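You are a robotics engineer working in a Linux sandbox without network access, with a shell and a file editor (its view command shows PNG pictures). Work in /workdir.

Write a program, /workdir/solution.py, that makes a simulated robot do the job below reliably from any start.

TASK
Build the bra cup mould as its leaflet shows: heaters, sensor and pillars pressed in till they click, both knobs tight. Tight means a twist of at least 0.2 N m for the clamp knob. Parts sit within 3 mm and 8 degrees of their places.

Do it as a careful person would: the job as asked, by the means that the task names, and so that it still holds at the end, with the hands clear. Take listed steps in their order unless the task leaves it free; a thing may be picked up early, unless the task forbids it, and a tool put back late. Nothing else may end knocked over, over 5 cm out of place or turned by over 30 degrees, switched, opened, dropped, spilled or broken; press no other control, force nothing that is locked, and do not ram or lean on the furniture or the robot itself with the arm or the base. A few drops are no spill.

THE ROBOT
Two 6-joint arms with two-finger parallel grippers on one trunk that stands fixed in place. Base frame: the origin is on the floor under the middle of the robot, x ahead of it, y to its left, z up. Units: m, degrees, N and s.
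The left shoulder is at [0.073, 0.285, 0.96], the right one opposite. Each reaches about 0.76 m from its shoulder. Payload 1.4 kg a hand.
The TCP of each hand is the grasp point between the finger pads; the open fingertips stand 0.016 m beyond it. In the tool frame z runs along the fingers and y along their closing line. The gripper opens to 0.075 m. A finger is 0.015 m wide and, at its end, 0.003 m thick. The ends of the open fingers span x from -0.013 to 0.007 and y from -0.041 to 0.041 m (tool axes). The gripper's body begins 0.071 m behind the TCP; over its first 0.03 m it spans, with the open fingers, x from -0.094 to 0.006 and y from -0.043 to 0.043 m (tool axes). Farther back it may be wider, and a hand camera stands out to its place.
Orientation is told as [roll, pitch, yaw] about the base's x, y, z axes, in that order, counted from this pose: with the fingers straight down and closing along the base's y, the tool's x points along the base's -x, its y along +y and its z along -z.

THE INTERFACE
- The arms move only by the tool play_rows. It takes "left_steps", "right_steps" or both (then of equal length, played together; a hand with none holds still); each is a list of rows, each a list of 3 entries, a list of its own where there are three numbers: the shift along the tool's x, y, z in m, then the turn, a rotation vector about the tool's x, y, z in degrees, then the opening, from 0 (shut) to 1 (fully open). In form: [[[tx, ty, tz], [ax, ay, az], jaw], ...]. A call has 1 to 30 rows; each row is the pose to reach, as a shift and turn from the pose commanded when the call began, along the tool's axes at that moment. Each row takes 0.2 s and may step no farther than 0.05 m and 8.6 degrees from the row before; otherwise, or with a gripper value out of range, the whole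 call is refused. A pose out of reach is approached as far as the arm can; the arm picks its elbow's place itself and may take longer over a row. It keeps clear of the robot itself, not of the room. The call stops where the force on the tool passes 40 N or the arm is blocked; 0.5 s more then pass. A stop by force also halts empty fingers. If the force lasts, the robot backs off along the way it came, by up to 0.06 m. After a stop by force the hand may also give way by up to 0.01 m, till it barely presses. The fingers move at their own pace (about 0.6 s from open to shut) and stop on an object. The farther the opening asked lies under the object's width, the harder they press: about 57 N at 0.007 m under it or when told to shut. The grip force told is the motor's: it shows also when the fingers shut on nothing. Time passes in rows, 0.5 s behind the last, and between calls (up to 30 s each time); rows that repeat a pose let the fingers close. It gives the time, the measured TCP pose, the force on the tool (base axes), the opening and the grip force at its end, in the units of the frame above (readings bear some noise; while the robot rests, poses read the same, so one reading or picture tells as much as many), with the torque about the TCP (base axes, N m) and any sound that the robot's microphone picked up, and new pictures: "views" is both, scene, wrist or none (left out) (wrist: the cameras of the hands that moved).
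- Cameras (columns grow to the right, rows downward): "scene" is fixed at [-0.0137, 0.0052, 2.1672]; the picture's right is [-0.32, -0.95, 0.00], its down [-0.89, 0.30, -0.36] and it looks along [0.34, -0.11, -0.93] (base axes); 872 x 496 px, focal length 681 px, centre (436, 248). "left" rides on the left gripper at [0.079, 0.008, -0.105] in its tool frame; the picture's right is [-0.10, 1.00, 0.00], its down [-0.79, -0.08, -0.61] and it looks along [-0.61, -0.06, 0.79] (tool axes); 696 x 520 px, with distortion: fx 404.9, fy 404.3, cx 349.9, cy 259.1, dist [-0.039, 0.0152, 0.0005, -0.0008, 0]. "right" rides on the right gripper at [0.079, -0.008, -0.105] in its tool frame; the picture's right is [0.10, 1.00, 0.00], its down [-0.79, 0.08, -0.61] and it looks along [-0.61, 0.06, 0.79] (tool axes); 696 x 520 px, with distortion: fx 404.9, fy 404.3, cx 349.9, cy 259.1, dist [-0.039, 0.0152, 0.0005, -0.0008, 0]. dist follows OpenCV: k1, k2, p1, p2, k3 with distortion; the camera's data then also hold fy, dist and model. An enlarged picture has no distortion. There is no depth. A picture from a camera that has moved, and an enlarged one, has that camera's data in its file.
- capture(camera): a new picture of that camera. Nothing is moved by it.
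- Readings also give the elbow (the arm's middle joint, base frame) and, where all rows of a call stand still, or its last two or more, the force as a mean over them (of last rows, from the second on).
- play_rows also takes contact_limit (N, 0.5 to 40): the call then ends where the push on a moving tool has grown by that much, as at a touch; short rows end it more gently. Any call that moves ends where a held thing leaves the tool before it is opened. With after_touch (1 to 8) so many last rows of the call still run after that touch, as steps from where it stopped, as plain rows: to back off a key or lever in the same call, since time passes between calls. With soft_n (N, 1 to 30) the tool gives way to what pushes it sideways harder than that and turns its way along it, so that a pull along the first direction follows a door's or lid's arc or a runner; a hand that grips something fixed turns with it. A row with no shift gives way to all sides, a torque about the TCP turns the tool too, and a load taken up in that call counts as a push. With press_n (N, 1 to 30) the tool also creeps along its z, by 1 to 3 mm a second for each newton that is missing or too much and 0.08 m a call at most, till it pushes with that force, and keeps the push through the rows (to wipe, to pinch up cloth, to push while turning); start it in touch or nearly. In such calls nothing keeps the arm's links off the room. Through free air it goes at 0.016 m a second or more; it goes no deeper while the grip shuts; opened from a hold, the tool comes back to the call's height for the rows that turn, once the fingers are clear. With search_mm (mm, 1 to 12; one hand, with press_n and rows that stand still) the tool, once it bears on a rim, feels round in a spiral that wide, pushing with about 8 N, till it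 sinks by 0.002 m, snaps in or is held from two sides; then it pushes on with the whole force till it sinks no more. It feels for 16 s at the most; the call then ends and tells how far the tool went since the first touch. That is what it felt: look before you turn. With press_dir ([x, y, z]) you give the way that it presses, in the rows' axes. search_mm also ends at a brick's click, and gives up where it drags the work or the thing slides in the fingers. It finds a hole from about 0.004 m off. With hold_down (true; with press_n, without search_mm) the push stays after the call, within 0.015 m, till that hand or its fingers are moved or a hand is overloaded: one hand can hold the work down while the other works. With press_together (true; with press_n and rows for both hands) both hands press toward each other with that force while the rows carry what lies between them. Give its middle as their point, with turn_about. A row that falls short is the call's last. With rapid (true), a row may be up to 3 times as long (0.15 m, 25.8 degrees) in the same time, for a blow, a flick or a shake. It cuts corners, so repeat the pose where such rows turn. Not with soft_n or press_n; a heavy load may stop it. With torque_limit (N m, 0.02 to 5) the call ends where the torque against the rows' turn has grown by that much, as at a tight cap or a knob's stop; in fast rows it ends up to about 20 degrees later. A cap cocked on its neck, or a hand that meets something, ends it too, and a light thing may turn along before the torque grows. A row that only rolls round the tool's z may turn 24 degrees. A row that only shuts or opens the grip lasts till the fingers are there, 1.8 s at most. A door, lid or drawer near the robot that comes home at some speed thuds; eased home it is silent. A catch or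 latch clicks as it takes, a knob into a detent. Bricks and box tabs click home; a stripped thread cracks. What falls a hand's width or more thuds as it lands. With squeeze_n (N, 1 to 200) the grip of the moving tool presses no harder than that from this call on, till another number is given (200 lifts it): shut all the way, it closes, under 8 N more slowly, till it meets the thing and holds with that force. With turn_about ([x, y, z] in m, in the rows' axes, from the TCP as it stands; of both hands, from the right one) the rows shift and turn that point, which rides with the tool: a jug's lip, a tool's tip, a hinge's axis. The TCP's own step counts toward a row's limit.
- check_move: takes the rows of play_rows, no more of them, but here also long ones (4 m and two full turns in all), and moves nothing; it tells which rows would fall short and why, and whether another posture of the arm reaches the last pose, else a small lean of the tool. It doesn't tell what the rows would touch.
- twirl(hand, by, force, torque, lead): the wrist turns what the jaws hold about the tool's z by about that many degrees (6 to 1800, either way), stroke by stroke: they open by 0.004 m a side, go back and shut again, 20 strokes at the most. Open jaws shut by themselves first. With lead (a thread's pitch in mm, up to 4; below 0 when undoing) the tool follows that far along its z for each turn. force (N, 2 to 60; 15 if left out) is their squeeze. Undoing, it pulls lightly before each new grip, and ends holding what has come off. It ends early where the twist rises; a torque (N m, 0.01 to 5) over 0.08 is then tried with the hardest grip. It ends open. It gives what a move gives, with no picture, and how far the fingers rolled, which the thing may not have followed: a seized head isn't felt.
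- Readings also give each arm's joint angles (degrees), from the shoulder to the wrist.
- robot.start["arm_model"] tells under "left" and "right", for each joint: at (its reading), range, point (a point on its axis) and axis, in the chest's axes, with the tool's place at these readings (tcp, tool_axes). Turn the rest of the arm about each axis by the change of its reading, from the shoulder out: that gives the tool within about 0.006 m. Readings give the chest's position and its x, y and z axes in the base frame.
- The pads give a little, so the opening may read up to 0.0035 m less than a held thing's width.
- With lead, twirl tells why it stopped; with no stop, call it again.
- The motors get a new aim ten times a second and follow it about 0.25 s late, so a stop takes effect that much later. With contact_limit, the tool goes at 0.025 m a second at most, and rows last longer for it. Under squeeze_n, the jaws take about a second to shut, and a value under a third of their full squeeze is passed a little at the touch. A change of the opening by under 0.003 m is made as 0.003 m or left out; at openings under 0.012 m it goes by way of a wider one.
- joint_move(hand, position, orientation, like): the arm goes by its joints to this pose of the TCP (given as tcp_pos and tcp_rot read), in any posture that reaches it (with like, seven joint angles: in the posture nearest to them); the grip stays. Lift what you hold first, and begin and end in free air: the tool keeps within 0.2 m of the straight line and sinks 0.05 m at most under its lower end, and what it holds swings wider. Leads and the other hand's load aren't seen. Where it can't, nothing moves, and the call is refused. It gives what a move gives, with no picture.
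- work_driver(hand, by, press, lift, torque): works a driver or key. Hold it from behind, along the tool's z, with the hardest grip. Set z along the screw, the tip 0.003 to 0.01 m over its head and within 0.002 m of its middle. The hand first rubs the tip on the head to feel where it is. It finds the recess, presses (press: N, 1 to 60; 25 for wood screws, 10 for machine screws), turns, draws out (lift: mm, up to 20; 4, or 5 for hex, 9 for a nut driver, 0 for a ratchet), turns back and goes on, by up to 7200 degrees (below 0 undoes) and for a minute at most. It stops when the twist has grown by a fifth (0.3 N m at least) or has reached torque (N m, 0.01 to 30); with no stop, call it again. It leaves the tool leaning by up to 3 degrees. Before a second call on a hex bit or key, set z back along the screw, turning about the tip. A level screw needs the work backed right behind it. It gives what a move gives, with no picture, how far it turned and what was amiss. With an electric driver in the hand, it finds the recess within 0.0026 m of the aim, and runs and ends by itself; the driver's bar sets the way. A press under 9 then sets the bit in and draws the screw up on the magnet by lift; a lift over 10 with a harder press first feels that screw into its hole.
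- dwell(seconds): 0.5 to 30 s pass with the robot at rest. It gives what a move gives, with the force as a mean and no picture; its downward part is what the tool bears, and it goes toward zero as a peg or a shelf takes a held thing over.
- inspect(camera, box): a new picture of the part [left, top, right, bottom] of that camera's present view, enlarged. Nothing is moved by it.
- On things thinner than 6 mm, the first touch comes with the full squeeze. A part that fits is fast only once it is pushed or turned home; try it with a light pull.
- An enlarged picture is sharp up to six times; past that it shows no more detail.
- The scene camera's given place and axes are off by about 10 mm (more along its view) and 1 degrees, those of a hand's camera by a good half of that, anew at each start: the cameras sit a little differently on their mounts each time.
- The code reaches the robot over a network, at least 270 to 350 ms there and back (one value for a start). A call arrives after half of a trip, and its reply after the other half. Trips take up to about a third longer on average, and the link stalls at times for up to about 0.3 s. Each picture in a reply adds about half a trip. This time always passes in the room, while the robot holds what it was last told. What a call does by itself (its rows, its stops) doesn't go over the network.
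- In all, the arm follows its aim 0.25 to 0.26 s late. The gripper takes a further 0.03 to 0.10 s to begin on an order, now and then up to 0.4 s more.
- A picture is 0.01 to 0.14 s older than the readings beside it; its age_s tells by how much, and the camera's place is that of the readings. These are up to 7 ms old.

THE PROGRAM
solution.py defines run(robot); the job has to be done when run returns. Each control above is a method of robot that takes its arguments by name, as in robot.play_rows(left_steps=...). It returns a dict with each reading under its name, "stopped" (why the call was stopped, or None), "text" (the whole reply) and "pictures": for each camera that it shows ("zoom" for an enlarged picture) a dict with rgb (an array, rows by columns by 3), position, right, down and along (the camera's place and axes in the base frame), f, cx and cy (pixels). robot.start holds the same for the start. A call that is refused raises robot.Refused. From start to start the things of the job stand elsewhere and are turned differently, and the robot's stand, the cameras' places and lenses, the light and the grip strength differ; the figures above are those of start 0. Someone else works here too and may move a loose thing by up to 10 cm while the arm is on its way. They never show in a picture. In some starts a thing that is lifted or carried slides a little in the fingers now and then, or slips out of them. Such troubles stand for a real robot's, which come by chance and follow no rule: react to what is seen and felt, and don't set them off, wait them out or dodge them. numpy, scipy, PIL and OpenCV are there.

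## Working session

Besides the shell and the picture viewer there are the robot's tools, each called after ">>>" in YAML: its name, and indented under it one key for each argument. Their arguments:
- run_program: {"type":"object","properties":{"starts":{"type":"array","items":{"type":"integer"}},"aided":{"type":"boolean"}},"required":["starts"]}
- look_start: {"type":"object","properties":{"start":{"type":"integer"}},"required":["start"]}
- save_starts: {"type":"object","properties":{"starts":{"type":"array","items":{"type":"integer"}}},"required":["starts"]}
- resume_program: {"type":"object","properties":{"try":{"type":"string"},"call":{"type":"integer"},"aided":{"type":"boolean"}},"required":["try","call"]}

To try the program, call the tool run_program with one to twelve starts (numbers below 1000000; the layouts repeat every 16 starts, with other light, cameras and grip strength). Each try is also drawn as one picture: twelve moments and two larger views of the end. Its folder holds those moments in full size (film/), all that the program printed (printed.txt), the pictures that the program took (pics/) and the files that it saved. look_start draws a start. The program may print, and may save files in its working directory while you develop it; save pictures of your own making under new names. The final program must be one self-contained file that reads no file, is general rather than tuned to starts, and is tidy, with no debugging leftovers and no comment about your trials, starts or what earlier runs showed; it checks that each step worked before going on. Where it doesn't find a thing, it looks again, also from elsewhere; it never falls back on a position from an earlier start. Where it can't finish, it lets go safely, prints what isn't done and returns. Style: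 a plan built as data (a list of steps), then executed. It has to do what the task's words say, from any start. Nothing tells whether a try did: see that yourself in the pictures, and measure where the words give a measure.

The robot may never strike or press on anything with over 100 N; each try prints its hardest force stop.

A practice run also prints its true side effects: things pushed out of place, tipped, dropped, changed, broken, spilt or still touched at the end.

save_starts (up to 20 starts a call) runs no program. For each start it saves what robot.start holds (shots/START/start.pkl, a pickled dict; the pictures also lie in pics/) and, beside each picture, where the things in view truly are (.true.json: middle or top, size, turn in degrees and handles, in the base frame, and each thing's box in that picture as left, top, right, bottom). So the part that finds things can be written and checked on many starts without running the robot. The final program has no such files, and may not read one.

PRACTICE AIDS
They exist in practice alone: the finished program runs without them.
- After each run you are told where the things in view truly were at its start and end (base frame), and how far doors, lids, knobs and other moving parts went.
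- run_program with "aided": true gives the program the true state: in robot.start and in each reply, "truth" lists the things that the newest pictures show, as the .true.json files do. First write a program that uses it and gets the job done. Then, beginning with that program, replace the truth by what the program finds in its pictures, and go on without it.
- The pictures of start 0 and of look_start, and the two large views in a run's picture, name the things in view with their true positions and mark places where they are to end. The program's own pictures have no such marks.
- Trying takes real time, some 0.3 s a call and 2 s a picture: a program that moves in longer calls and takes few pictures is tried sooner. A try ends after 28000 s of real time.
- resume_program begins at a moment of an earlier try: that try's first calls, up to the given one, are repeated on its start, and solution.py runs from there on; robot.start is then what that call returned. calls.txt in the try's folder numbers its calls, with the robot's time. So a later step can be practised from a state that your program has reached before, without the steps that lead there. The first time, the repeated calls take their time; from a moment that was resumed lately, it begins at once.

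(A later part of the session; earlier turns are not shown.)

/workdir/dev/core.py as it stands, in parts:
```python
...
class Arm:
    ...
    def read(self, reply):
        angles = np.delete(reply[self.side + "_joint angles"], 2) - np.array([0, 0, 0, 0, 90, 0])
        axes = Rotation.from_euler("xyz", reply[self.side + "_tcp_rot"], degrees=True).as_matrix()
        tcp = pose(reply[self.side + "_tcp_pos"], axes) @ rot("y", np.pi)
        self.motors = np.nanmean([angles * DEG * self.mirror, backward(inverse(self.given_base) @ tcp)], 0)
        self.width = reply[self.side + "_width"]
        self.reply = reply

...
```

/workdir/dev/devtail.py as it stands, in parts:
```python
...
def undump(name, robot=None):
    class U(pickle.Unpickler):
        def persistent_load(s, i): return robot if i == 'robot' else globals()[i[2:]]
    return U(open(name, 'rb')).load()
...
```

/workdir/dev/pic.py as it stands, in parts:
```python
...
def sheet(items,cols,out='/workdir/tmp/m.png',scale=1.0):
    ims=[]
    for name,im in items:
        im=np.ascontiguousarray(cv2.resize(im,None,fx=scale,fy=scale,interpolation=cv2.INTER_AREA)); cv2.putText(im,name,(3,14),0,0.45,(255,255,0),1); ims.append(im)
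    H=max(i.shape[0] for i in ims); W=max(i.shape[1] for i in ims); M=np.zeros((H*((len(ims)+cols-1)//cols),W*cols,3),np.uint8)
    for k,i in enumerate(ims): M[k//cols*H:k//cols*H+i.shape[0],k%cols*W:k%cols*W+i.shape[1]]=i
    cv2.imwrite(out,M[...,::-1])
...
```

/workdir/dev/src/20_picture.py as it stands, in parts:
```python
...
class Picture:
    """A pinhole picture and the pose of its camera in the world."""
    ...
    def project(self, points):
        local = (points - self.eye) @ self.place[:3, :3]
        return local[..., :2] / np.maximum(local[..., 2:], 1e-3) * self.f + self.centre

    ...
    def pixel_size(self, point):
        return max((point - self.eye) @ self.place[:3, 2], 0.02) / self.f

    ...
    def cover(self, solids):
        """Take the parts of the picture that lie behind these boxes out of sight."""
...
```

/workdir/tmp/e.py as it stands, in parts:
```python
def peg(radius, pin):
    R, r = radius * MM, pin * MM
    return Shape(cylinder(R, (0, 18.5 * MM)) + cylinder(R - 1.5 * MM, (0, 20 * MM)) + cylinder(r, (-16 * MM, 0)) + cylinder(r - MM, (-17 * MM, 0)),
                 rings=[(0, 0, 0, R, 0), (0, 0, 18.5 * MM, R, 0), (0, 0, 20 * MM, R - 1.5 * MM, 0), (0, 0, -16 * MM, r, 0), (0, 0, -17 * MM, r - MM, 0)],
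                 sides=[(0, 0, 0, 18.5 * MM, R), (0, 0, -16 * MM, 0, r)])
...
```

```bash
cd /workdir; cat dev/src/30_arm.py dev/src/40_models.py dev/src/45_finding.py
```

```text
# ------------------------------------------------------------------ the arms

SHOULDER, UPPER_ARM, FOREARM, WRIST, HAND_LENGTH, HAND_OFFSET = 0.02, 0.264, 0.2522, 0.074, 0.1663, 0.044
ELBOW_BEND = 13.76 * DEG
JOINT_RANGE = np.array([[-148, -88, 2, -88, -88, -118], [173, 118, 175, 88, 88, 118]]) * DEG
STIFFNESS = np.array([80.0, 80.0, 80.0, 10.0, 10.0, 10.0])
FRICTION = np.array([0.24, 0.85, 0.6, 0.4, 0.46, 0.42]) * DEG
GEAR_GIVE = np.array([0.05, 0.07, 0.03, 0.4, 0.2, 0.0]) * DEG
GEAR_PLAY = np.array([0.2, 0.0, 0.0, 0.08, 0.07, 0.07]) * DEG
PLAY_TORQUE = np.array([0.2, 0.2, 0.2, 0.04, 0.04, 0.04])
LINK_MASSES = np.array([1.24, 0.85, 0.46, 0.35, 0.55])
# How far off may be: the base's place and turn, the joint zeros, the camera's place and turn.
ERROR_SIZES = np.repeat([20 * MM, 1.5 * DEG, 3 * DEG, 3 * DEG, 4 * MM, 0.4 * DEG], 3)
FULL_OPENING = 0.075


def link_frames(q):
    """Frames at the shoulder, the elbow, the two wrist joints and the TCP, in the arm's base."""
    q = np.moveaxis(q, -1, 0)
    shoulder = rot("z", q[0]) @ shift(SHOULDER) @ rot("y", q[1])
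    elbow = shoulder @ shift(z=UPPER_ARM) @ rot("y", q[2] - ELBOW_BEND)
    pitch = elbow @ shift(z=FOREARM) @ rot("y", q[3] + ELBOW_BEND)
    yaw = pitch @ shift(z=WRIST) @ rot("x", q[4])
    return shoulder, elbow, pitch, yaw, yaw @ rot("z", q[5]) @ shift(HAND_OFFSET, 0, HAND_LENGTH)


def forward(q):
    return link_frames(q)[-1]


def backward(T):
    """Joint angles for TCP poses in the arm's base; not a number where out of reach."""
    wrist = (T @ shift(-HAND_OFFSET, 0, -HAND_LENGTH))[..., :3, 3]
    heading = np.arctan2(wrist[..., 1], wrist[..., 0])
    turned = rot("z", -heading) @ T
    pitch = np.arctan2(turned[..., 0, 2], turned[..., 2, 2]) % (2 * np.pi)
    yaw = -np.arcsin(np.clip(turned[..., 1, 2], -1, 1))
    rolled = rot("x", -yaw) @ rot("y", -pitch) @ turned
    out = np.hypot(wrist[..., 0], wrist[..., 1]) - SHOULDER - WRIST * np.sin(pitch)
    up = wrist[..., 2] - WRIST * np.cos(pitch)
    cosine = (out ** 2 + up ** 2 - UPPER_ARM ** 2 - FOREARM ** 2) / (2 * UPPER_ARM * FOREARM)
    bend = np.arccos(np.where(np.abs(cosine) < 1, cosine, np.nan))
    lift = np.arctan2(out, up) - np.arctan2(FOREARM * np.sin(bend), UPPER_ARM + FOREARM * np.cos(bend))
    return np.stack([heading, lift, bend + ELBOW_BEND, pitch - lift - bend - ELBOW_BEND, yaw,
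                     np.arctan2(rolled[..., 1, 0], rolled[..., 0, 0])], -1)


def joint_axes(q):
    """A point on each joint's axis, the axes, and the TCP pose."""
    shoulder, elbow, pitch, yaw, tcp = link_frames(q)
    points = np.array([np.zeros(3)] + [T[:3, 3] for T in (shoulder, elbow, pitch, yaw, yaw)])
    return points, np.array([Z, shoulder[:3, 1], elbow[:3, 1], pitch[:3, 1], yaw[:3, 0], yaw[:3, 2]]), tcp


def jacobian(q):
    points, axes, tcp = joint_axes(q)
    return np.c_[np.cross(axes, tcp[:3, 3] - points), axes].T


def holding_torque(q):
    """The torques with which the motors bear the arm's own weight."""
    p, axes, tcp = joint_axes(q)
    centres = np.array([(p[1] + p[2]) / 2, 0.45 * p[2] + 0.55 * p[3], 0.2 * p[3] + 0.8 * p[4], p[4],
                        p[4] + tcp[:3, :3] @ [0.005, 0, 0.085]])
    arms = np.cross(centres[None] - p[:, None], 9.81 * Z) * LINK_MASSES[:, None]
    return np.triu(np.einsum("jmk,jk->jm", arms, axes), -1).sum(1)


def gear_slip(q, command):
    """How far the links trail what the motors read."""
    torque = STIFFNESS * (command - q) + holding_torque(q)
    return GEAR_GIVE * torque + GEAR_PLAY * np.tanh(torque / PLAY_TORQUE)


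class Arm:
    """One arm: its calibrated kinematics, and moves that allow for its friction and softness.

    Joint angles are those of the links; only `motors` and `command` are as the motors read them.
    """

    def __init__(self, robot, side):
        self.robot, self.side = robot, side
        self.sign = 1 if side == "right" else -1
        self.mirror = np.array([self.sign, 1, 1, 1, self.sign, self.sign])
        self.limits = np.sort(JOINT_RANGE * self.mirror, 0)
        self.given_base = shift(0.06, -0.3 * self.sign, 0.96)
        self.errors, self.views = np.zeros(18), []
        self.read(robot.start)
        self.given_mount = inverse(self.given_base @ forward(self.motors)) @ given_place(robot.start["pictures"][side])
        self.command = self.motors.copy()
        self.opening = FULL_OPENING
        self.lags = np.array([-FRICTION, FRICTION])
        self.rising = np.ones(6, bool)
        self.held = None

    def read(self, reply):
        angles = np.delete(reply[self.side + "_joint angles"], 2) - np.array([0, 0, 0, 0, 90, 0])
        axes = Rotation.from_euler("xyz", reply[self.side + "_tcp_rot"], degrees=True).as_matrix()
        tcp = pose(reply[self.side + "_tcp_pos"], axes) @ rot("y", np.pi)
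        self.motors = np.nanmean([angles * DEG * self.mirror, backward(inverse(self.given_base) @ tcp)], 0)
        self.width = reply[self.side + "_width"]
        self.reply = reply

    def call(self, control, **arguments):
        try:
            self.read(getattr(self.robot, control)(**arguments))
        except self.robot.Refused as refusal:
            raise Trouble(f"the {self.side} arm refused a move: {refusal}") from refusal
        return self.reply

    @property
    def base(self):
        return moved(self.given_base, self.errors[:6])

    @property
    def joints(self):
        return self.motors + self.errors[6:12] - gear_slip(self.motors, self.command)

    @property
    def tool(self):
        return self.base @ forward(self.joints)

    @property
    def mount(self):
        return moved(self.given_mount, self.errors[12:])

    def solve(self, T):
        return backward(inverse(self.base) @ T)

    def room(self, q):
        """The least angle left to a joint's limit; below zero where out of reach."""
        motors = q - self.errors[6:12]
        room = np.minimum(motors - self.limits[0], self.limits[1] - motors)
        room[..., 2] = np.minimum(room[..., 2], np.minimum(q[..., 2], motors[..., 2]) - ELBOW_BEND - 12 * DEG)
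        return np.nan_to_num(room.min(-1), nan=-1.0)

    def calibrate(self, place):
        """Refit the arm's errors, given where its camera truly is now."""
        self.views.append((self.motors - gear_slip(self.motors, self.command), place))
        joints, places = map(np.array, zip(*self.views))

        def misfit(sizes):
            errors = sizes * ERROR_SIZES
            camera = moved(self.given_base, errors[:6]) @ forward(joints + errors[6:12]) @ moved(self.given_mount, errors[12:])
            off = difference(camera @ shift(z=0.2), places @ shift(z=0.2))
            return np.r_[(off / np.repeat([0.5 * MM, 0.12 * DEG], 3)).ravel(), sizes]

        self.errors = least_squares(misfit, self.errors / ERROR_SIZES, loss="soft_l1", f_scale=2.0).x * ERROR_SIZES

    def resync(self):
        """Make the commanded pose known again, by an absolute move to where the arm is."""
        T = self.given_base @ forward(self.motors)
        angles = Rotation.from_matrix((T @ rot("y", np.pi))[:3, :3]).as_euler("xyz", degrees=True)
        command = self.motors.copy()
        self.call("joint_move", hand=self.side, position=T[:3, 3].tolist(), orientation=angles.tolist())
        self.command = command

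    def send(self, commands, **options):
        """Play motor commands as rows, split where they are too long."""
        steps, last = [], self.command
        for command in np.clip(commands, self.limits[0] + 0.3 * DEG, self.limits[1] - 0.3 * DEG):
            command[2] = max(command[2], ELBOW_BEND + 4 * DEG)
            for count in range(1, 80):
                part = np.linspace(last, command, count + 1)
                poses = forward(part)
                twists = difference(poses[1:], poses[:-1])
                if (np.linalg.norm(twists.reshape(-1, 2, 3), axis=2) < [0.045, 8 * DEG]).all():
                    break
            steps += list(part[1:])
            last = command
        while steps:
            count = next(n for n in range(min(30, len(steps)), 0, -1)
                         if np.abs(steps[n - 1] - self.command).sum() < 170 * DEG or n == 1)
            part, steps = np.array(steps[:count]), steps[count:]
            twists = difference(inverse(forward(self.command)) @ forward(part), np.eye(4))
            rows = [[t[:3].tolist(), (t[3:] / DEG).tolist(), self.opening / FULL_OPENING] for t in twists]
            self.call("play_rows", **{self.side + "_steps": rows}, **options)
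            self.command = part[-1]
            if self.reply["stopped"]:
                self.command = self.motors.copy()
                raise Trouble(f"the {self.side} arm was stopped: {self.reply['stopped']}")

    def follow(self, path, wrench=np.zeros(6), learn=True, **options):
        """Lead the links along joint angles, pushing with a wrench (or one for each point).

        Each motor is told to go farther by the lag that its friction causes. In free air the lag is
        learnt from where the arm comes to rest.
        """
        last = self.joints
        commands = []
        for q, push in zip(path, np.broadcast_to(wrench, (len(path), 6))):
            self.rising = np.where(np.abs(q - last) > 0.15 * DEG, q > last, self.rising)
            last = np.where(np.abs(q - last) > 0.15 * DEG, q, last)
            lag = np.where(self.rising, self.lags[1], self.lags[0]) + jacobian(q).T @ push / STIFFNESS
            commands.append(q - self.errors[6:12] + gear_slip(q, q + lag) + lag)
        self.send(np.array(commands), **options)
        if learn:
            miss = 0.4 * np.clip(path[-1] - self.joints, -2 * DEG, 2 * DEG)
            self.lags += miss * np.where([~self.rising, self.rising], 1.0, 0.5)
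            middle = np.clip(self.lags.mean(0), -4 * DEG, 4 * DEG)
            half = np.clip((self.lags[1] - self.lags[0]) / 2, 0.3 * FRICTION, 2 * FRICTION)
            self.lags = np.array([middle - half, middle + half])

    def line(self, T, step=0.015, **options):
        """Move the tool straight to a pose."""
        twist = difference(T, self.tool)
        count = int(max(np.linalg.norm(twist[:3]) / step, np.linalg.norm(twist[3:]) / (5 * DEG))) + 1
        path = self.solve(between(self.tool, T, count))
        if self.room(path).min() < -0.5 * DEG:
            raise Trouble(f"the {self.side} arm does not reach")
        self.follow(path, **options)

    def miss(self, T):
        """How far the fingers are from a pose."""
        twist = difference(T, self.tool)
        return np.linalg.norm(twist[:3]) + 0.02 * np.linalg.norm(twist[3:])

    def settle(self, T, tolerance=0.8 * MM, tries=5):
        for _ in range(tries):
            if self.miss(T) < tolerance:
                break
            self.line(T)

    def grip(self, opening, **options):
        self.opening = float(np.clip(opening, 0, FULL_OPENING))
        self.send(np.array([self.command]), **options)
        return self.width

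    def look(self, box=None):
        """A picture of the hand's camera, enlarged where a box is given."""
        if box is None:
            data = self.robot.capture(camera=self.side)["pictures"][self.side]
        else:
            data = self.robot.inspect(camera=self.side, box=[float(v) for v in box])["pictures"]["zoom"]
        return Picture.of(data, self.tool @ self.mount)
# ------------------------------------------------------------------ the parts


def rectangle(x, y, z):
    corners = [(x, y, z), (-x, y, z), (-x, -y, z), (x, -y, z)]
    return list(zip(corners, corners[1:] + corners[:1]))


def slab(x, y, z, holes=(), dark=1):
    """A block from its half sizes and its range in z, with (x, y, radius) holes; all in mm."""
    x, y, z = x * MM, y * MM, np.multiply(z, MM)
    return Shape(box((-x, x), (-y, y), z), [(a * MM, b * MM, z[1], r * MM, dark) for a, b, r in holes],
                 lines=rectangle(x, y, z[1]))


def turned(profile, rings=None):
    """A round body from its (radius, z) profile and the rings that show, in mm."""
    shape = Shape(Solids(), [(0, 0, z * MM, r * MM, 0) for r, z in rings or profile])
    for (r0, z0), (r1, z1) in itertools.pairwise(np.multiply(profile, MM)):
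        if z1 > z0 + 2.5 * MM:
            shape.cones.append((0, 0, z0, r0, z1, r1))
        if z1 > z0:
            steps = np.linspace((r0, z0), (r1, z1), int(abs(r1 - r0) / (4 * MM)) + 2)
            for low, high in itertools.pairwise(steps):
                shape.solids += cylinder(min(low[0], high[0]), (low[1], high[1]))
    return shape


@dataclass
class Grasp:
    """The tool's pose on a part, the width held, the opening beforehand and a cost."""
    pose: np.ndarray
    width: float
    opening: float
    cost: float = 0.0


def pinch(at, lean, bite, width, cost=0.0, play=16):
    """Fingers that lean about their closing line and reach past a point by bite; in mm and degrees."""
    T = at @ tool_axes(0, lean * DEG) @ shift(-1.0 * MM, 0, (bite - 16) * MM)
    return Grasp(T, width * MM, min((width + play) * MM, FULL_OPENING), cost)


def low_bite(depth, tilt):
    """The bite that takes the fingertips' lowest corner a depth below the point, at a tilt."""
    return (depth - 6 * abs(np.sin(tilt * DEG))) / np.cos(tilt * DEG)


def rod_grasps(radius, height, bite, lying_height):
    """Grasps of a round part: from above while it stands, and by the fingertips while it lies."""
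    grasps = []
    for play, cost in ((16, 0.0), (9, 0.4)):
        grasps += [pinch(shift(z=height * MM), lean, bite, 2 * radius, cost, play) for lean in range(-30, 51, 10)]
        grasps += [pinch(shift(z=lying_height * MM), sense * (90 + tilt), low_bite(radius - 1, tilt), 2 * radius, cost + 0.3, play)
                   for sense in (-1, 1) for tilt in (-50, -45, -40, -25, 0, 25, 45)]
    return grasps


def rest_pose(height, tilt, spot):
    """A part tilted by some degrees, with the point spot of its axis at a height; in mm."""
    return shift(z=height * MM) @ rot("y", tilt * DEG) @ shift(z=-spot * MM)


@dataclass(eq=False)
class Kind:
    """A kind of thing: how it looks, how it may lie about and how it may be held.

    tint names its colour and size is how wide that shows. rests are its poses on a level surface.
    """
    name: str
    count: int
    shape: Shape
    tint: str
    size: float
    rests: list
    grasps: list = field(default_factory=list)
    squeeze: float = 200
    mass: float = 0.0
    round: bool = True

    @property
    def spins(self):
        return rot("z", np.arange(0, 360, 15 if self.round else 180) * DEG)


PLATE_TOP = TABLE + 21 * MM
PILLAR_HOLES = [(62, 122), (62, -122), (-62, 122), (-62, -122)]
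HEATER_HOLES = [(66, 64), (66, -64), (-66, 64), (-66, -64)]
DIE_HOLES = [(0, -64), (0, 64)]
SENSOR_HOLES = [(-30, 0)]
STUDS = [(62, 0), (-62, 0)]
PLATE_HOLES = [(*at, radius) for holes, radius in ((PILLAR_HOLES, 6), (HEATER_HOLES, 5.1), (DIE_HOLES, 15.2), (SENSOR_HOLES, 3.1))
               for at in holes]
PLATE = slab(80, 138, (-21, 0), PLATE_HOLES)
PLATE.solids += cylinder(4 * MM, (0, 66 * MM), x=62 * MM) + cylinder(4 * MM, (0, 66 * MM), x=-62 * MM)

HEATER = Kind("heater", 4, turned([(4, 0), (5, 1), (5, 17), (8, 17), (8, 35.5), (6.5, 37)]), "white", 14 * MM,
              [rest_pose(8, 90, 27), rest_pose(10, 180, 27)], rod_grasps(8, 29, 6, 27))
SENSOR = Kind("sensor", 1, turned([(2, 0), (3, 1), (3, 17), (6.5, 17), (6.5, 35.5), (5, 37)]), "yellow", 12 * MM,
              [rest_pose(6.5, 90, 27), rest_pose(10, 180, 27)], rod_grasps(6.5, 29, 6, 27))
PILLAR = Kind("pillar", 4, turned([(4, 0), (6, 2), (6, 83), (4, 85)]), "", 12 * MM,
              [rest_pose(6, 90, 42.5)], rod_grasps(6, 66, 13, 58), mass=0.07)
SPRING = Kind("spring", 4, turned([(10, 0), (10, 46)], [(10, 0), (10, 46), (6.6, 46)]), "blue", 18 * MM,
              [rest_pose(23, 0, 23), rest_pose(10, 90, 23)], rod_grasps(10, 35, 9, 30), squeeze=25)
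KNOB = Kind("knob", 2, turned([(9, 0), (9, 4), (14, 4), (14, 14)], [(14, 4), (14, 14), (4.3, 14)]), "black", 22 * MM,
            [rest_pose(10, 0, 10)], [pinch(shift(z=9 * MM), lean, low_bite(6.5, lean), 28) for lean in range(-20, 51, 10)], squeeze=30)
DIE = Kind("die", 2, turned([(14.7, 0), (14.7, 11), (26, 14.5), (41, 27.5), (49.5, 41), (52, 56)], [(52, 56), (46.3, 56)]), "", 0.1,
           [rest_pose(*rest, 28) for rest in ((28, 0), (40, 0), (31, 15), (31, 30), (30, 43))],
           [pinch(shift(0, side * 48 * MM, 48 * MM) @ rot("x", -side * 10 * DEG), lean, 9, 6, play=20)
            for side in (-1, 1) for lean in range(-40, 51, 10)], mass=0.2)
FRAME_HOLES = [(*at, radius) for holes, radius in ((PILLAR_HOLES, 6.5), (STUDS, 4.9), (DIE_HOLES, 48.4)) for at in holes]
FRAME = Kind("frame", 1, slab(80, 138, (0, 6), FRAME_HOLES, 0).plus(slab(23, 7.5, (6, 28)), (0, 0, 0)), "red", 0.16,
             [rest_pose(18, 0, 6)],
             [pinch(shift(z=19 * MM) @ rot("z", turn * DEG), lean, low_bite(10, lean), width, cost)
              for turn, width, cost in ((0, 15, 0.0), (90, 46, 0.3)) for lean in range(-30, 51, 10)], mass=0.4, round=False)
RACK_PILLARS = [(35, y) for y in (100, 50, 0, -50)]
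RACK_HOLES = {HEATER: [(-35, y) for y in (100, 50, 0, -50)], SENSOR: [(0, -100)], PILLAR: RACK_PILLARS}
RACK = Kind("rack", 1, slab(60, 125, (-22, 0), [(*at, 6.15) for at in RACK_HOLES[HEATER]] + [(0, -100, 4.1)]), "wood", 0.12,
            [rest_pose(22, 0, 0)], round=False)
DIE_RACK = Kind("die rack", 1, slab(41, 120, (-22, 0), [(0, -70, 16.5), (0, 70, 16.5)]), "wood", 0.07,
                [rest_pose(22, 0, 0)], round=False)
PARTS = (HEATER, SENSOR, PILLAR, DIE, SPRING, FRAME, KNOB)

LEAFLET_LEAN = rot("y", 38.5 * DEG)
LEAFLET = Shape(box((0, 0.004), (-0.21, 0.21), (0, 0.28)).at(LEAFLET_LEAN),
                lines=[apply(LEAFLET_LEAN, np.array(ends)) for ends in (((0, -0.21, 0), (0, 0.21, 0)),
                       ((0, -0.21, 0), (0, -0.21, 0.28)), ((0, 0.21, 0), (0, 0.21, 0.28)))])
ROOM = (box((0.1, 1.2), (-1.5, 1.0), (0.6, TABLE)) + box((-0.2, 0.19), (-0.6, 0.6), (0.6, 0.9))
        + cylinder(0.06, (0.9, 1.0), 0.06, 0.3) + cylinder(0.06, (0.9, 1.0), 0.06, -0.3))
# ------------------------------------------------------------------ finding things


def overhead(picture, height, radius=0.3, step=1.5 * MM):
    """Pixels of a grid on a level plane round the picture's middle, and which of them show."""
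    middle = picture.on_level(picture.centre * [1, 0.7], height)
    middle = picture.eye + (middle - picture.eye) * min(1.0, 0.5 / np.linalg.norm(middle - picture.eye))
    x, y = np.meshgrid(*[np.arange(v - radius, v + radius, step) for v in middle[:2]])
    points = np.stack([x, y, np.full(x.shape, height)], -1)
    pixels = picture.project(points)
    steep = picture.eye[2] - height > 0.3 * np.linalg.norm(points - picture.eye, axis=2)
    return points, pixels, picture.sees(pixels) & steep & (picture.sample(picture.clear, pixels) > 0)


def tint_map(tone, shown, tint, table_tone):
    """How much each pixel has of a tint: 1 is just enough."""
    red, green, blue = np.moveaxis(tone - table_tone, -1, 0)
    if tint in ("white", "black"):
        light = (red + green + blue) / 3
        coarse = np.where(shown, light, np.median(light[shown]))[::3, ::3]
        around = cv2.medianBlur(np.clip(128 + 60 * coarse, 0, 255).astype(np.uint8), 15)
        contrast = light - (cv2.resize(around, light.shape[::-1]) - 128.0) / 60
        colourless = np.abs(red - blue) < 0.25
        return colourless * np.clip(contrast / (0.1 if tint == "white" else -0.4), -1, 2.5)
    return np.clip({"blue": (blue - red) / 0.35,
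                    "yellow": (green - blue - np.abs(red - green)) / 0.35,
                    "red": (red - green - np.abs(green - blue)) / 0.2,
                    "wood": np.minimum(red - green, green - blue) / 0.07}[tint], 0, 2.5)


def seeds(picture, kind, table_tone):
    """Pixels at which a thing of this kind may show: by its colour, or else all over."""
    step = max(kind.size / 12, 1.2 * MM)
    points, pixels, shown = overhead(picture, TABLE + kind.rests[0][2, 3].clip(0.01, 0.03), step=step)
    if not shown.any():
        return []
    if not kind.tint:
        every = int(0.07 / step)
        return pixels[::every, ::every][cv2.dilate(shown.astype(np.uint8), disc(every // 3))[::every, ::every] > 0]
    amount = shown * tint_map(picture.sample(picture.tone, pixels), shown, kind.tint, table_tone)
    amount = cv2.GaussianBlur(amount.astype(np.float32), (0, 0), 0.35 * kind.size / step)
    peaks = (amount > 0.8) & (amount >= cv2.dilate(amount, disc(int(1.2 * kind.size / step))))
    return pixels[peaks][np.argsort(-amount[peaks])[:15]]


def slack_of(kind, scale=1.0):
    """How far a thing's pose may be off from where it was thought to lie."""
    if kind is DIE:
        return freedom([4 * scale] * 3, [6 * scale] * 3)
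    if kind.round:
        return freedom([3 * scale, 3 * scale, 1.2], [1.5, 1.5, 6 * scale])
    return freedom([4 * scale, 4 * scale, 1.5], [1.5 if kind is FRAME else 0.3] * 2 + [2 * scale])


def sightings(picture, kind, table_tone, surface, others):
    """Fits of all things of a kind in a picture. surface tells the height of what a pixel shows."""
    small = kind.size < 0.03
    spread, step = (0.036, 0.006) if not kind.tint else (0.0045, 0.00225) if small else (0.072, 0.008)
    step = 0.004 if kind is PILLAR else step
    offsets = np.stack(grid(*[np.arange(-spread, spread + 1e-6, step)] * 2, [0.0]), 1)
    headings = np.arange(0, 360, 15 if kind.round else 4) * DEG
    guesses = []
    for pixel in seeds(picture, kind, table_tone):
        poses = []
        for rest in kind.rests:
            level = surface(pixel, kind, rest)
            if level is not None:
                spot = picture.on_level(pixel, level + spot_height(rest))
                upright = kind.round and abs(rest[2, 2]) > 0.999
                poses += list(shift(*spot[:2], level) @ rot("z", headings[:1] if upright else headings) @ rest)
        if poses:
            guesses += search_outline(picture, kind.shape, poses, offsets, 0.7 * step, 3)
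    guesses.sort(key=lambda guess: -guess[0])
    fits = [fit_outline([picture], kind.shape, T, slack_of(kind), 1.2 * step, others)
            for score, T in guesses[:40 if small else 10] if score > 0.15]
    return sorted(fits, key=lambda fit: -fit.merit)


def spot_height(rest):
    """The height at which a resting thing's axis passes over the origin."""
    return rest[2, 3] - rest[0, 3] * rest[2, 2] / rest[0, 2] if abs(rest[0, 2]) > 0.01 else abs(rest[2, 3])
```

```bash
cd /workdir; cat dev/src/50_motion.py dev/src/70_bench.py dev/devtail.py dev/explib.py dev/exp7.py dev/data.py dev/pic.py dev/build.py dev/x.sh dev/dry.py
```

```text
# ------------------------------------------------------------------ moving clear of things

# A finger in slices along the tool's z: from, to, back edge, front edge and thickness, in mm.
FINGER_SLICES = np.array([(16, 11, -4, 7, 3.5), (11, 4, -8, 7, 5), (4, -6, -13, 8, 8), (-6, -18, -20, 9, 11),
                          (-18, -30, -29, 10, 15), (-30, -42, -42, 12, 19), (-42, -51, -64, 13, 22),
                          (-51, -66, -93, 15, 26)])
FOLDED = np.array([0, -22, 98, 82, 0, 0]) * DEG


def hand_solids(opening):
    """Fingers and gripper body in the tool frame."""
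    solids = box((-0.094, 0.018), (-0.05, 0.05), (-0.1, -0.066))
    for high, low, back, front, thick in FINGER_SLICES * MM:
        for sense in (-1, 1):
            solids += box((back, front), sorted([sense * opening / 2, sense * (opening / 2 + thick)]), (low, high))
    return solids


def skin(solids, spacing=9 * MM):
    """Points that cover the surface of some solids."""
    points = []
    for T, half, is_round in zip(solids.poses, solids.halves, solids.rounds):
        local = np.stack(grid(*[np.linspace(-1, 1, int(2 * h / spacing) + 2) for h in half]), 1)
        local = local[np.abs(local).max(1) > 0.999]
        if is_round:
            local[:, :2] = unit(local[:, :2]) * np.abs(local[:, :2]).max(1, keepdims=True)
        points.append(apply(T, local * half))
    return np.concatenate(points)


def hand_balls(arm, opening):
    """Balls (x, y, z, radius) in the tool frame that cover the hand and its camera."""
    points = skin(hand_solids(opening), 12 * MM)
    camera = (arm.given_mount @ shift(z=-0.012))[:3, 3]
    rod = np.linspace(camera, [-0.02, 0, -0.122], 8)
    motor = np.linspace([-HAND_OFFSET, 0, -0.11], [-HAND_OFFSET, 0, -HAND_LENGTH], 4)
    return np.r_[np.c_[points, np.zeros(len(points))], [[*camera, 0.019]],
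                 np.c_[rod, np.full(8, 0.009)], np.c_[motor, np.full(4, 0.033)]]


def clearance(arm, q, solids, balls):
    """The least gap between the arm with these balls on its tool and the solids, for each q."""
    _, elbow, pitch, yaw, tcp = (arm.base @ T for T in link_frames(q))
    links = np.stack([yaw[:, :3, 3]] + [pitch[:, :3, 3] * (1 - k) + elbow[:, :3, 3] * k for k in (0, 0.2, 0.4, 0.6)], 1)
    points = np.concatenate([apply(tcp, balls[:, :3]), links], 1)
    radii = np.r_[balls[:, 3], np.full(links.shape[1], 0.04)]
    gaps = np.empty(points.shape[:2])
    for group, far in ((radii < 0.01, 0.035), (radii >= 0.01, 0.07)):
        gaps[:, group] = solids.distance(points[:, group], far) - radii[group]
    return gaps.min(1)


def joint_path(corners, stride=0.03):
    """Joint angles through some corners, in even steps that ease off at both ends."""
    weights = np.array([0.55, 0.55, 0.4, 0.3, 0.3, 0.25])
    lengths = np.r_[0, np.cumsum(np.linalg.norm(np.diff(corners, axis=0) * weights, axis=1) + 1e-9)]
    count = int(lengths[-1] / stride) + 2
    even = np.arange(1, count + 1) / count
    along = lengths[-1] * (even - np.sin(2 * np.pi * even) / (2 * np.pi) * min(1.0, 6 / count))
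    return np.stack([np.interp(along, lengths, column) for column in np.transpose(corners)], 1)


def route(arm, start, goal, solids, balls):
    """A joint path that keeps clear, by lifting at the shoulder or folding the arm on the way."""
    def detours(q):
        lifted = [q - [0, angle * DEG, 0, 0, 0, 0] for angle in (0, 5, 11, 20)]
        return lifted + [q + share * (FOLDED - q) * [0, 1, 1, 1, 1, 0] for share in (0.5, 1.0)]

    ends = np.minimum(clearance(arm, np.array([start, goal]), solids, balls) - 2 * MM, 0.02)
    best, best_gap = None, -np.inf
    for up, down in sorted(itertools.product(range(6), repeat=2), key=sum):
        corners = np.array([start, detours(start)[up], detours(goal)[down], goal])
        path = joint_path(corners, 0.012)
        away = np.linalg.norm(forward(path)[:, None, :3, 3] - forward(corners[::3])[:, :3, 3], axis=2)
        wanted = np.minimum((ends + 0.2 * away).min(1), 0.022)
        gap = (clearance(arm, path, solids, balls) - wanted).min()
        if gap > best_gap:
            best, best_gap = joint_path(corners), gap
        if gap >= 0:
            break
    return best if best_gap > -0.01 else None


def viewpoints(arm, target, distance, solids, balls, slant=(0, 45), gap=0.025, ahead=12 * DEG):
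    """Joint angles from which the camera sees a point a little above the fingertips."""
    heading, lean, spin = grid(np.arange(-180, 180, 20) * DEG, np.linspace(*slant, 5) * DEG, np.arange(-180, 180, 20) * DEG)
    cameras = shift(*target) @ tool_axes(heading, lean, spin) @ shift(z=-distance) @ rot("x", -ahead)
    q = arm.solve(cameras @ inverse(arm.mount))
    q = q[arm.room(q) > 6 * DEG]
    return q[clearance(arm, q, solids, balls) > gap]
# ------------------------------------------------------------------ the bench


class Bench:
    """What is known of the work table, and the arms that work on it."""

    def __init__(self, robot):
        self.arms = {side: Arm(robot, side) for side in ("right", "left")}
        self.plate = None
        self.fixtures = box((0.25, 1.2), (-1.0, 0.7), (TABLE, 0.85))
        self.things = []

    def obstacles(self, without=()):
        solids = ROOM + self.fixtures
        for thing in self.things:
            if thing not in without:
                solids += thing.solids
        return solids

    def balls(self, arm):
        return hand_balls(arm, arm.width)

    def travel(self, arm, goal):
        path = route(arm, arm.joints, goal, self.obstacles(), self.balls(arm))
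        if path is None:
            raise Trouble(f"the {arm.side} arm finds no free way")
        arm.follow(path)

    def rest(self, arm):
        self.travel(arm, FOLDED)

    def look(self, arm, box=None):
        picture = arm.look(box)
        picture.screen = hand_solids(arm.width).at(arm.tool)
        return picture

    def see_plate(self, picture, slack):
        """The plate's pose as this picture shows it, or None."""
        T, matched = match_holes(picture, PLATE_HOLES, PLATE_TOP, slack, self.plate)
        if len(matched) < 5:
            return None
        points = np.c_[PLATE_HOLES[list(matched), :2], np.zeros(len(matched))]
        pixels, twists = np.array(list(matched.values())), freedom([30] * 3, [5] * 3)
        amounts = least_squares(lambda a: np.r_[(picture.project(apply(moved(T, twists @ a), points)) - pixels).ravel(), a],
                                np.zeros(6), loss="soft_l1").x
        fit = fit_outline([picture], PLATE, moved(T, twists @ amounts), freedom([5] * 3, [1.5] * 3), 3 * MM)
        return fit.pose if fit.support > 0.6 else None

    def find_plate(self, arm):
        for x, y in ((0.52, -0.07), (0.45, -0.2), (0.62, -0.1), (0.45, 0.05)):
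            q = viewpoints(arm, (x, y, PLATE_TOP), 0.4, self.obstacles(), self.balls(arm), (20, 45))
            if len(q):
                self.travel(arm, q[np.abs(q - arm.joints).sum(1).argmin()])
                picture = self.look(arm)
                T = self.see_plate(picture, 0.2)
                if T is not None:
                    self.plate = flat(T, PLATE_TOP)
                    arm.calibrate(self.plate @ inverse(T) @ picture.place)
                    return
        raise Trouble("the plate is not in sight")

    def centre_on(self, arm):
        """Shift and turn the world frame so that this arm's base lies where the robot tells it."""
        change = flat(arm.given_base) @ inverse(flat(arm.base @ rot("z", arm.errors[6])))
        self.plate = change @ self.plate
        arm.views = [(joints, change @ place) for joints, place in arm.views]
        arm.calibrate(arm.views.pop()[1])

    def calibrate(self, arm, count, distances):
        """Look at the plate from postures that differ much, and fit the arm's errors."""
        for attempt in range(2 * count):
            if len(arm.views) >= count:
                return
            distance = distances[min(len(arm.views), len(distances) - 1)]
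            q = viewpoints(arm, self.plate[:3, 3], distance, self.obstacles(), self.balls(arm), (0, 50))
            if not len(q):
                q = viewpoints(arm, self.plate[:3, 3], distance + 0.08, self.obstacles(), self.balls(arm), (20, 60))
            taken = np.array([joints for joints, _ in arm.views] + [arm.joints])
            novelty = np.linalg.norm((q[:, None] - taken) * [2, 1, 1, 1, 1, 0.5], axis=2).min(1)
            self.travel(arm, q[novelty.argmax() if arm.views else novelty.argmin()])
            picture = self.look(arm)
            T = self.see_plate(picture, 0.2 if len(arm.views) < 3 else 0.06)
            if T is not None:
                log(arm.side, attempt, (difference(T, self.plate) / np.repeat([MM, DEG], 3)).round(2))
                arm.calibrate(self.plate @ inverse(T) @ picture.place)
                if arm.side == "right":
                    self.centre_on(arm)
        raise Trouble(f"the {arm.side} camera does not make out the plate")
# ---- development aids (never in the final program)
import pickle, os, time, sys, traceback
np.set_printoptions(precision=2, suppress=True, linewidth=200)
def watchdog(seconds):
    import threading, signal
    def bark():
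        time.sleep(seconds); print('WATCHDOG', flush=True); os.kill(os.getpid(), signal.SIGINT); time.sleep(10); os._exit(3)
    threading.Thread(target=bark, daemon=True).start()
class Tap:
    """counts and logs calls"""
    def __init__(s, robot, n=0):
        s.robot, s.n, s.start, s.Refused = robot, n, robot.start, robot.Refused
        s.truth = robot.start.get('truth'); s.f = open('log.txt', 'a'); s.t0=time.time()
    def __getattr__(s, name):
        def call(**k):
            r = getattr(s.robot, name)(**k); s.n += 1
            if r.get('truth'): s.truth = r['truth']
            h = k.get('hand') or ('left' if 'left_steps' in k else 'right')
            if 'time' in r:
                extra = ' | '.join(l for l in r['text'].split('\n') if not l.startswith(('left_', 'right_', 'chest', 'time', 'stops so far', 'truth')) and 'joints allow a turn' not in l)[:400]
                s.f.write(f"   #{s.n} t{r['time']} {name} {h[0]} n{len(k.get(h+'_steps',[]))} p{r[h+'_tcp_pos']} F{r[h+'_wrist_force']} w{r[h+'_width']} g{r[h+'_grasp_force']} {extra}\n")
            else: s.f.write(f"   #{s.n} {name} {k}\n")
            s.f.flush()
            return r
        return call
def log(*a):
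    with open('log.txt', 'a') as f: print(*a, file=f)
def mm(twist): return (np.asarray(twist) / np.repeat([MM, DEG], 3)).round(1)
class _P(pickle.Pickler):
    def persistent_id(s, o):
        if isinstance(o, Tap): return 'robot'
        if isinstance(o, type) and globals().get(o.__name__) is o and o.__module__==__name__: return 'g:' + o.__name__
        if type(o).__name__ == 'Kind': return 'g:' + next(k for k, v in globals().items() if v is o)
def dump(obj, name):
    with open(name, 'wb') as f: _P(f).dump(obj)
def undump(name, robot=None):
    class U(pickle.Unpickler):
        def persistent_load(s, i): return robot if i == 'robot' else globals()[i[2:]]
    return U(open(name, 'rb')).load()
def checkpoint(bench, tap):
    dump(bench, f'cp{tap.n}.pkl'); log('CHECKPOINT', tap.n)
def keep(picture, name):
    dump(picture, name + '.pic')
def overlay(picture, items, name, scale=1, crop=None):
    im = cv2.resize(picture.rgb, None, fx=scale, fy=scale, interpolation=cv2.INTER_CUBIC); allp=[]
    for shape, T in items:
        px = shape.trace(picture, T)[1]; allp.append(px)
        for u in px: cv2.circle(im, tuple(int(v) for v in ((u + 0.5) * scale - 0.5) * 8), 4, (0, 255, 0), -1, cv2.LINE_AA, 3)
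    if crop:
        c=np.concatenate(allp); c=((c.min(0)+c.max(0))/2*scale).astype(int); a=np.maximum(c-crop,0); im=im[a[1]:a[1]+2*crop,a[0]:a[0]+2*crop]
    cv2.imwrite(name, im[..., ::-1])
def peg(radius, pin):
    R, r = radius * MM, pin * MM
    return Shape(cylinder(R, (0, 18.5 * MM)) + cylinder(R - 1.5 * MM, (0, 20 * MM)) + cylinder(r, (-16 * MM, 0)) + cylinder(r - MM, (-17 * MM, 0)),
                 rings=[(0, 0, 0, R, 0), (0, 0, 18.5 * MM, R, 0), (0, 0, 20 * MM, R - 1.5 * MM, 0), (0, 0, -16 * MM, r, 0), (0, 0, -17 * MM, r - MM, 0)],
                 sides=[(0, 0, 0, 18.5 * MM, R), (0, 0, -16 * MM, 0, r)])
HS = peg(8, 5); SS = peg(6.5, 3)
PS = Shape(cylinder(.006, (.002, .083)) + cylinder(.004, (0, .085)), rings=[(0, 0, .002, .006, 0), (0, 0, .083, .006, 0), (0, 0, .085, .004, 0), (0, 0, 0, .004, 0)], sides=[(0, 0, .002, .083, .006)])
def zoom_at(B, a, P, size):
    pic = Picture(np.zeros((520, 696, 3), np.uint8), 404.9, (349.4, 258.6), a.tool @ a.mount)
    u = pic.project(np.array(P)); h = np.clip(size / pic.pixel_size(np.array(P)) / 2, 44, 259); w = h * 696 / 520
    u = np.clip(u, [w, h], [696 - w, 520 - h])
    return B.look(a, [u[0] - w, u[1] - h, u[0] + w, u[1] + h])
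def push(a, T, force, rows=3, f0=None):
    w = np.r_[force, 0, 0, 0][:6] if len(force) == 3 else np.array(force); w0 = w if f0 is None else np.r_[f0, 0, 0, 0]
    a.follow(np.repeat(a.solve(T)[None], rows, 0), np.linspace(w0, w, rows + 1)[1:], learn=False)
def sound(a): return [l for l in a.reply['text'].split('\n') if 'sound' in l or 'click' in l or 'heard' in l]
def resume(robot, n, run):
    tap = Tap(robot, n); B = undump(f'/workdir/runs/{run}/cp{n}.pkl', tap); return tap, B, B.arms['right'], B.arms['left']
def rough(B):
    B.fixtures = box((0.17, 0.5), (-0.25, 0.25), (-0.02, 0.22)).at(B.plate) + PLATE.solids.at(B.plate) + box((0.2, 0.7), (-0.7, 0.6), (TABLE, 0.79)) + box((0.52, 0.55), (-0.44, -0.27), (TABLE, 0.83))
def raw(a, n=3, d=(0, 0, 0), down=False, **o):
    """n rows to a world shift d, bypassing the command model"""
    Rm = a.tool[:3, :3]
    rows = [[(Rm.T @ np.array(d) * (k + 1) / n).tolist(), [0, 0, 0], a.opening / FULL_OPENING] for k in range(n)]
    if down: o['press_dir'] = (Rm.T @ -Z).tolist()
    a.call('play_rows', **{a.side + '_steps': rows}, **o); a.command = a.motors.copy()
    return brief(a)
def brief(a):
    return ' | '.join(l for l in a.reply['text'].split('\n') if not l.startswith(('left_', 'right_', 'chest', 'time')) or 'force' in l and l.startswith(a.side))
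def run(robot):
    watchdog(1500)
    tap = Tap(robot); B = Bench(tap); R, L = B.arms['right'], B.arms['left']
    for a in (R, L): a.resync()
    for a in (L, R): B.rest(a)
    B.find_plate(R); log('plate', B.plate[:3, 3] * 1000, np.arctan2(B.plate[1, 0], B.plate[0, 0]) / DEG)
    F0 = B.fixtures
    def around(): B.fixtures = F0 + (box((0.15, 0.5), (-0.25, 0.25), (0.7, 0.86)) + box((0.22, 0.5), (-0.25, 0.25), (0.7, 0.98)) + box((-0.15, 0.5), (0.51, 1), (0, 2)) + box((-0.4, 0.5), (-1.2, -0.72), (0.7, 0.94))).at(shift(*B.plate[:2, 3]))
    around()
    n = 0; truths = []
    for a, targets in ((R, [(0.08, -0.03), (-0.14, -0.06), (-0.13, -0.33), (-0.08, -0.58), (0.15, -0.55), (0.13, -0.3)]), (L, [(-0.14, 0.1), (-0.15, 0.38), (0.06, 0.34)])):
        B.calibrate(a, 8, [0.36, 0.33, 0.3, 0.28, 0.26])
        around(); log(B.plate[:3, 3] * 1000, np.arctan2(B.plate[1, 0], B.plate[0, 0]) / DEG, a.side, mm(a.errors[:6]), a.errors[6:12] / DEG, mm(a.errors[12:]))
        for x, y in targets:
            P = (B.plate @ shift(x, y, -0.011))[:3, 3]
            q = np.concatenate([viewpoints(a, P, d, B.obstacles(), B.balls(a), (0, 48), ahead=15 * DEG) for d in (0.31, 0.36, 0.42)])
            if not len(q): log('no view', x, y); continue
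            eye = (a.base @ forward(q) @ a.mount)[:, :3, 3]
            cost = angle_between(eye - P, Z) / (10 * DEG) + np.abs(q - a.joints).sum(1) / (90 * DEG) + np.linalg.norm(eye - P, axis=1) / 0.1
            B.travel(a, q[cost.argmin()]); pic = B.look(a); keep(pic, f'v{n}'); n += 1; truths.append(tap.truth)
            log('view', x, y, angle_between(eye - P, Z)[cost.argmin()] / DEG, np.linalg.norm(eye - P, axis=1)[cost.argmin()])
        B.rest(a)
    dump(truths, 'truths.pkl'); checkpoint(B, tap); print('checkpoint', tap.n)
import sys,glob,os; sys.path[:0]=['/workdir','/workdir/dev']
from pic import *
def rundir(s): return f'/workdir/runs/{"017" if s in (1,2,4,7) else "018"}_start{s}'
def survey(s):
    d=rundir(s); pics=[undump(f) for f in sorted(glob.glob(d+'/v?.pic'))]
    for p in pics: p.__init__(p.rgb,p.f,p.centre,p.place) if False else None
    cps=glob.glob(d+'/cp*.pkl'); return pics,(undump(cps[0]) if cps else None)
def crop(p,P,size,out=300):
    u=p.project(np.array(P)); h=size/p.pixel_size(np.array(P))/2; k=out/2/h
    return cv2.warpAffine(p.rgb,np.array([[k,0,out/2-k*u[0]],[0,k,out/2-k*u[1]]]),(out,out),flags=cv2.INTER_CUBIC)
import sys; sys.path[:0]=['/workdir']
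from solution import *
def sheet(items,cols,out='/workdir/tmp/m.png',scale=1.0):
    ims=[]
    for name,im in items:
        im=np.ascontiguousarray(cv2.resize(im,None,fx=scale,fy=scale,interpolation=cv2.INTER_AREA)); cv2.putText(im,name,(3,14),0,0.45,(255,255,0),1); ims.append(im)
    H=max(i.shape[0] for i in ims); W=max(i.shape[1] for i in ims); M=np.zeros((H*((len(ims)+cols-1)//cols),W*cols,3),np.uint8)
    for k,i in enumerate(ims): M[k//cols*H:k//cols*H+i.shape[0],k%cols*W:k%cols*W+i.shape[1]]=i
    cv2.imwrite(out,M[...,::-1])
if __name__=='__main__':
    sheet([(f.split('/')[-1],undump(f).rgb) for f in sys.argv[3:]],int(sys.argv[1]),scale=float(sys.argv[2]))
import sys,glob
parts=[open(f).read().strip('\n') for f in sorted(glob.glob('/workdir/dev/src/*.py'))]
text='\n\n\n'.join(parts)+'\n'
open('/workdir/dev/core.py','w').write(text)
if len(sys.argv)>1: text+='\n\n'+open('/workdir/dev/devtail.py').read()+'\n\n'+open(sys.argv[1]).read()
open('/workdir/solution.py','w').write(text)
print(len(text.splitlines()),'lines')
#!/bin/bash
cd /workdir && cat dev/explib.py dev/exp$1.py > tmp/e.py && python3 dev/build.py tmp/e.py && python3 -m py_compile solution.py && echo built
"""dry run of solution.py on a kinematic fake robot with blank pictures"""
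import sys,os,pickle; sys.path[:0]=['/workdir','/workdir/dev']
import lab,solution
class F(lab.Fake):
    def capture(s,camera): return {'pictures':{camera:s.start['pictures'][camera]}}
os.chdir('/workdir/tmp'); f=F(int(sys.argv[1])); solution.run(f); print('dry ok, calls',f.n)
```

View /workdir/start0/pics/000_scene.png

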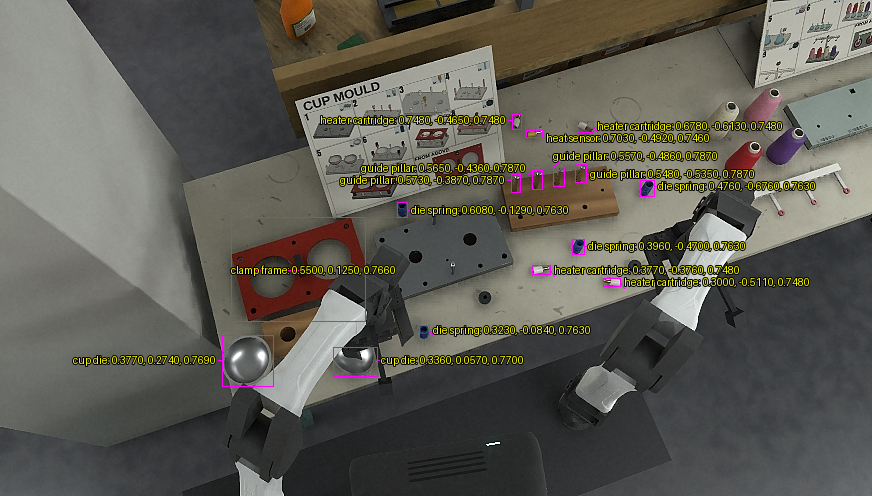

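```bash
cd /workdir; cat > dev/data.py <<'EOF'
import sys,glob,os; sys.path[:0]=['/workdir','/workdir/dev']
from pic import *
def rundir(s): return f'/workdir/runs/{"017" if s in (1,2,4,7) else "018"}_start{s}'
def fresh(p):
    q=Picture(p.rgb,p.f,p.centre,p.place); q.cover(p.screen); return q
def survey(s):
    d=rundir(s); pics=[fresh(undump(f)) for f in sorted(glob.glob(d+'/v?.pic'))]
    cps=glob.glob(d+'/cp*.pkl'); return pics,(undump(cps[0]) if cps else None)
def crop(p,P,size,out=300):
    u=p.project(np.array(P)); h=size/p.pixel_size(np.array(P))/2; k=out/2/h
    return cv2.warpAffine(p.rgb,np.array([[k,0,out/2-k*u[0]],[0,k,out/2-k*u[1]]]),(out,out),flags=cv2.INTER_CUBIC)
EOF
python3 - <<'EOF'
import re
s=open('/workdir/dev/devtail.py').read()
a=s.index('def peg(radius'); b=s.index('def zoom_at')
open('/workdir/dev/devtail.py','w').write(s[:a]+s[b:])
EOF
echo "def run(robot): pass" > tmp/none.py; python3 dev/build.py tmp/none.py; python3 - <<'EOF'
import sys; sys.path[:0]=['/workdir/dev']
from data import *
pics,B=survey(0)
sheet([(str(i),p.rgb) for i,p in enumerate(pics)],3,scale=0.8)
import pickle
t=undump(rundir(0)+'/truths.pkl')
for k in t[-1]: print(k)
EOF
```

```text
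1108 lines
{'name': 'die spring', 'centre': [0.323, -0.084, 0.763], 'size': [0.021, 0.02, 0.046], 'yaw': 53.0, 'tilt': 0, 'foot_top_z': [0.74, 0.786]}
{'name': 'die spring', 'centre': [0.608, -0.129, 0.763], 'size': [0.021, 0.02, 0.046], 'yaw': -62.0, 'tilt': 0, 'foot_top_z': [0.74, 0.786]}
{'name': 'die spring', 'centre': [0.396, -0.47, 0.763], 'size': [0.021, 0.02, 0.046], 'yaw': -11.0, 'tilt': 0, 'foot_top_z': [0.74, 0.786]}
{'name': 'die spring', 'centre': [0.476, -0.676, 0.763], 'size': [0.021, 0.02, 0.046], 'yaw': 38.0, 'tilt': 0, 'foot_top_z': [0.74, 0.786]}
{'name': 'cup die', 'centre': [0.377, 0.274, 0.769], 'size': [0.104, 0.101, 0.056], 'yaw': -96.0, 'tilt': 7, 'foot_top_z': [0.735, 0.804]}
{'name': 'cup die', 'centre': [0.336, 0.057, 0.77], 'size': [0.104, 0.101, 0.056], 'yaw': -179.0, 'tilt': 43, 'foot_top_z': [0.7, 0.839]}
{'name': 'clamp frame', 'centre': [0.55, 0.125, 0.766], 'size': [0.276, 0.16, 0.028], 'yaw': -90.0, 'tilt': 0, 'foot_top_z': [0.752, 0.78]}
{'name': 'guide pillar', 'centre': [0.573, -0.387, 0.787], 'size': [0.012, 0.012, 0.085], 'yaw': -100.0, 'tilt': 0, 'foot_top_z': [0.745, 0.83]}
{'name': 'guide pillar', 'centre': [0.565, -0.436, 0.787], 'size': [0.012, 0.012, 0.085], 'yaw': -100.0, 'tilt': 0, 'foot_top_z': [0.745, 0.83]}
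{'name': 'guide pillar', 'centre': [0.557, -0.486, 0.787], 'size': [0.012, 0.012, 0.085], 'yaw': -100.0, 'tilt': 0, 'foot_top_z': [0.745, 0.83]}
{'name': 'guide pillar', 'centre': [0.548, -0.535, 0.787], 'size': [0.012, 0.012, 0.085], 'yaw': -100.0, 'tilt': 0, 'foot_top_z': [0.745, 0.83]}
{'name': 'heater cartridge', 'centre': [0.3, -0.511, 0.748], 'size': [0.016, 0.016, 0.037], 'yaw': -29.0, 'tilt': 90, 'foot_top_z': [0.74, 0.756]}
{'name': 'heater cartridge', 'centre': [0.377, -0.376, 0.748], 'size': [0.016, 0.016, 0.037], 'yaw': 174.0, 'tilt': 90, 'foot_top_z': [0.74, 0.756]}
{'name': 'heater cartridge', 'centre': [0.748, -0.465, 0.748], 'size': [0.016, 0.016, 0.037], 'yaw': -130.0, 'tilt': 90, 'foot_top_z': [0.74, 0.756]}
{'name': 'heater cartridge', 'centre': [0.678, -0.613, 0.748], 'size': [0.016, 0.016, 0.037], 'yaw': 131.0, 'tilt': 90, 'foot_top_z': [0.74, 0.756]}
{'name': 'heat sensor', 'centre': [0.703, -0.492, 0.746], 'size': [0.013, 0.013, 0.037], 'yaw': 175.0, 'tilt': 90, 'foot_top_z': [0.74, 0.753]}Traceback (most recent call last):
  File "<stdin>", line 3, in <module>
ValueError: substring not found
```

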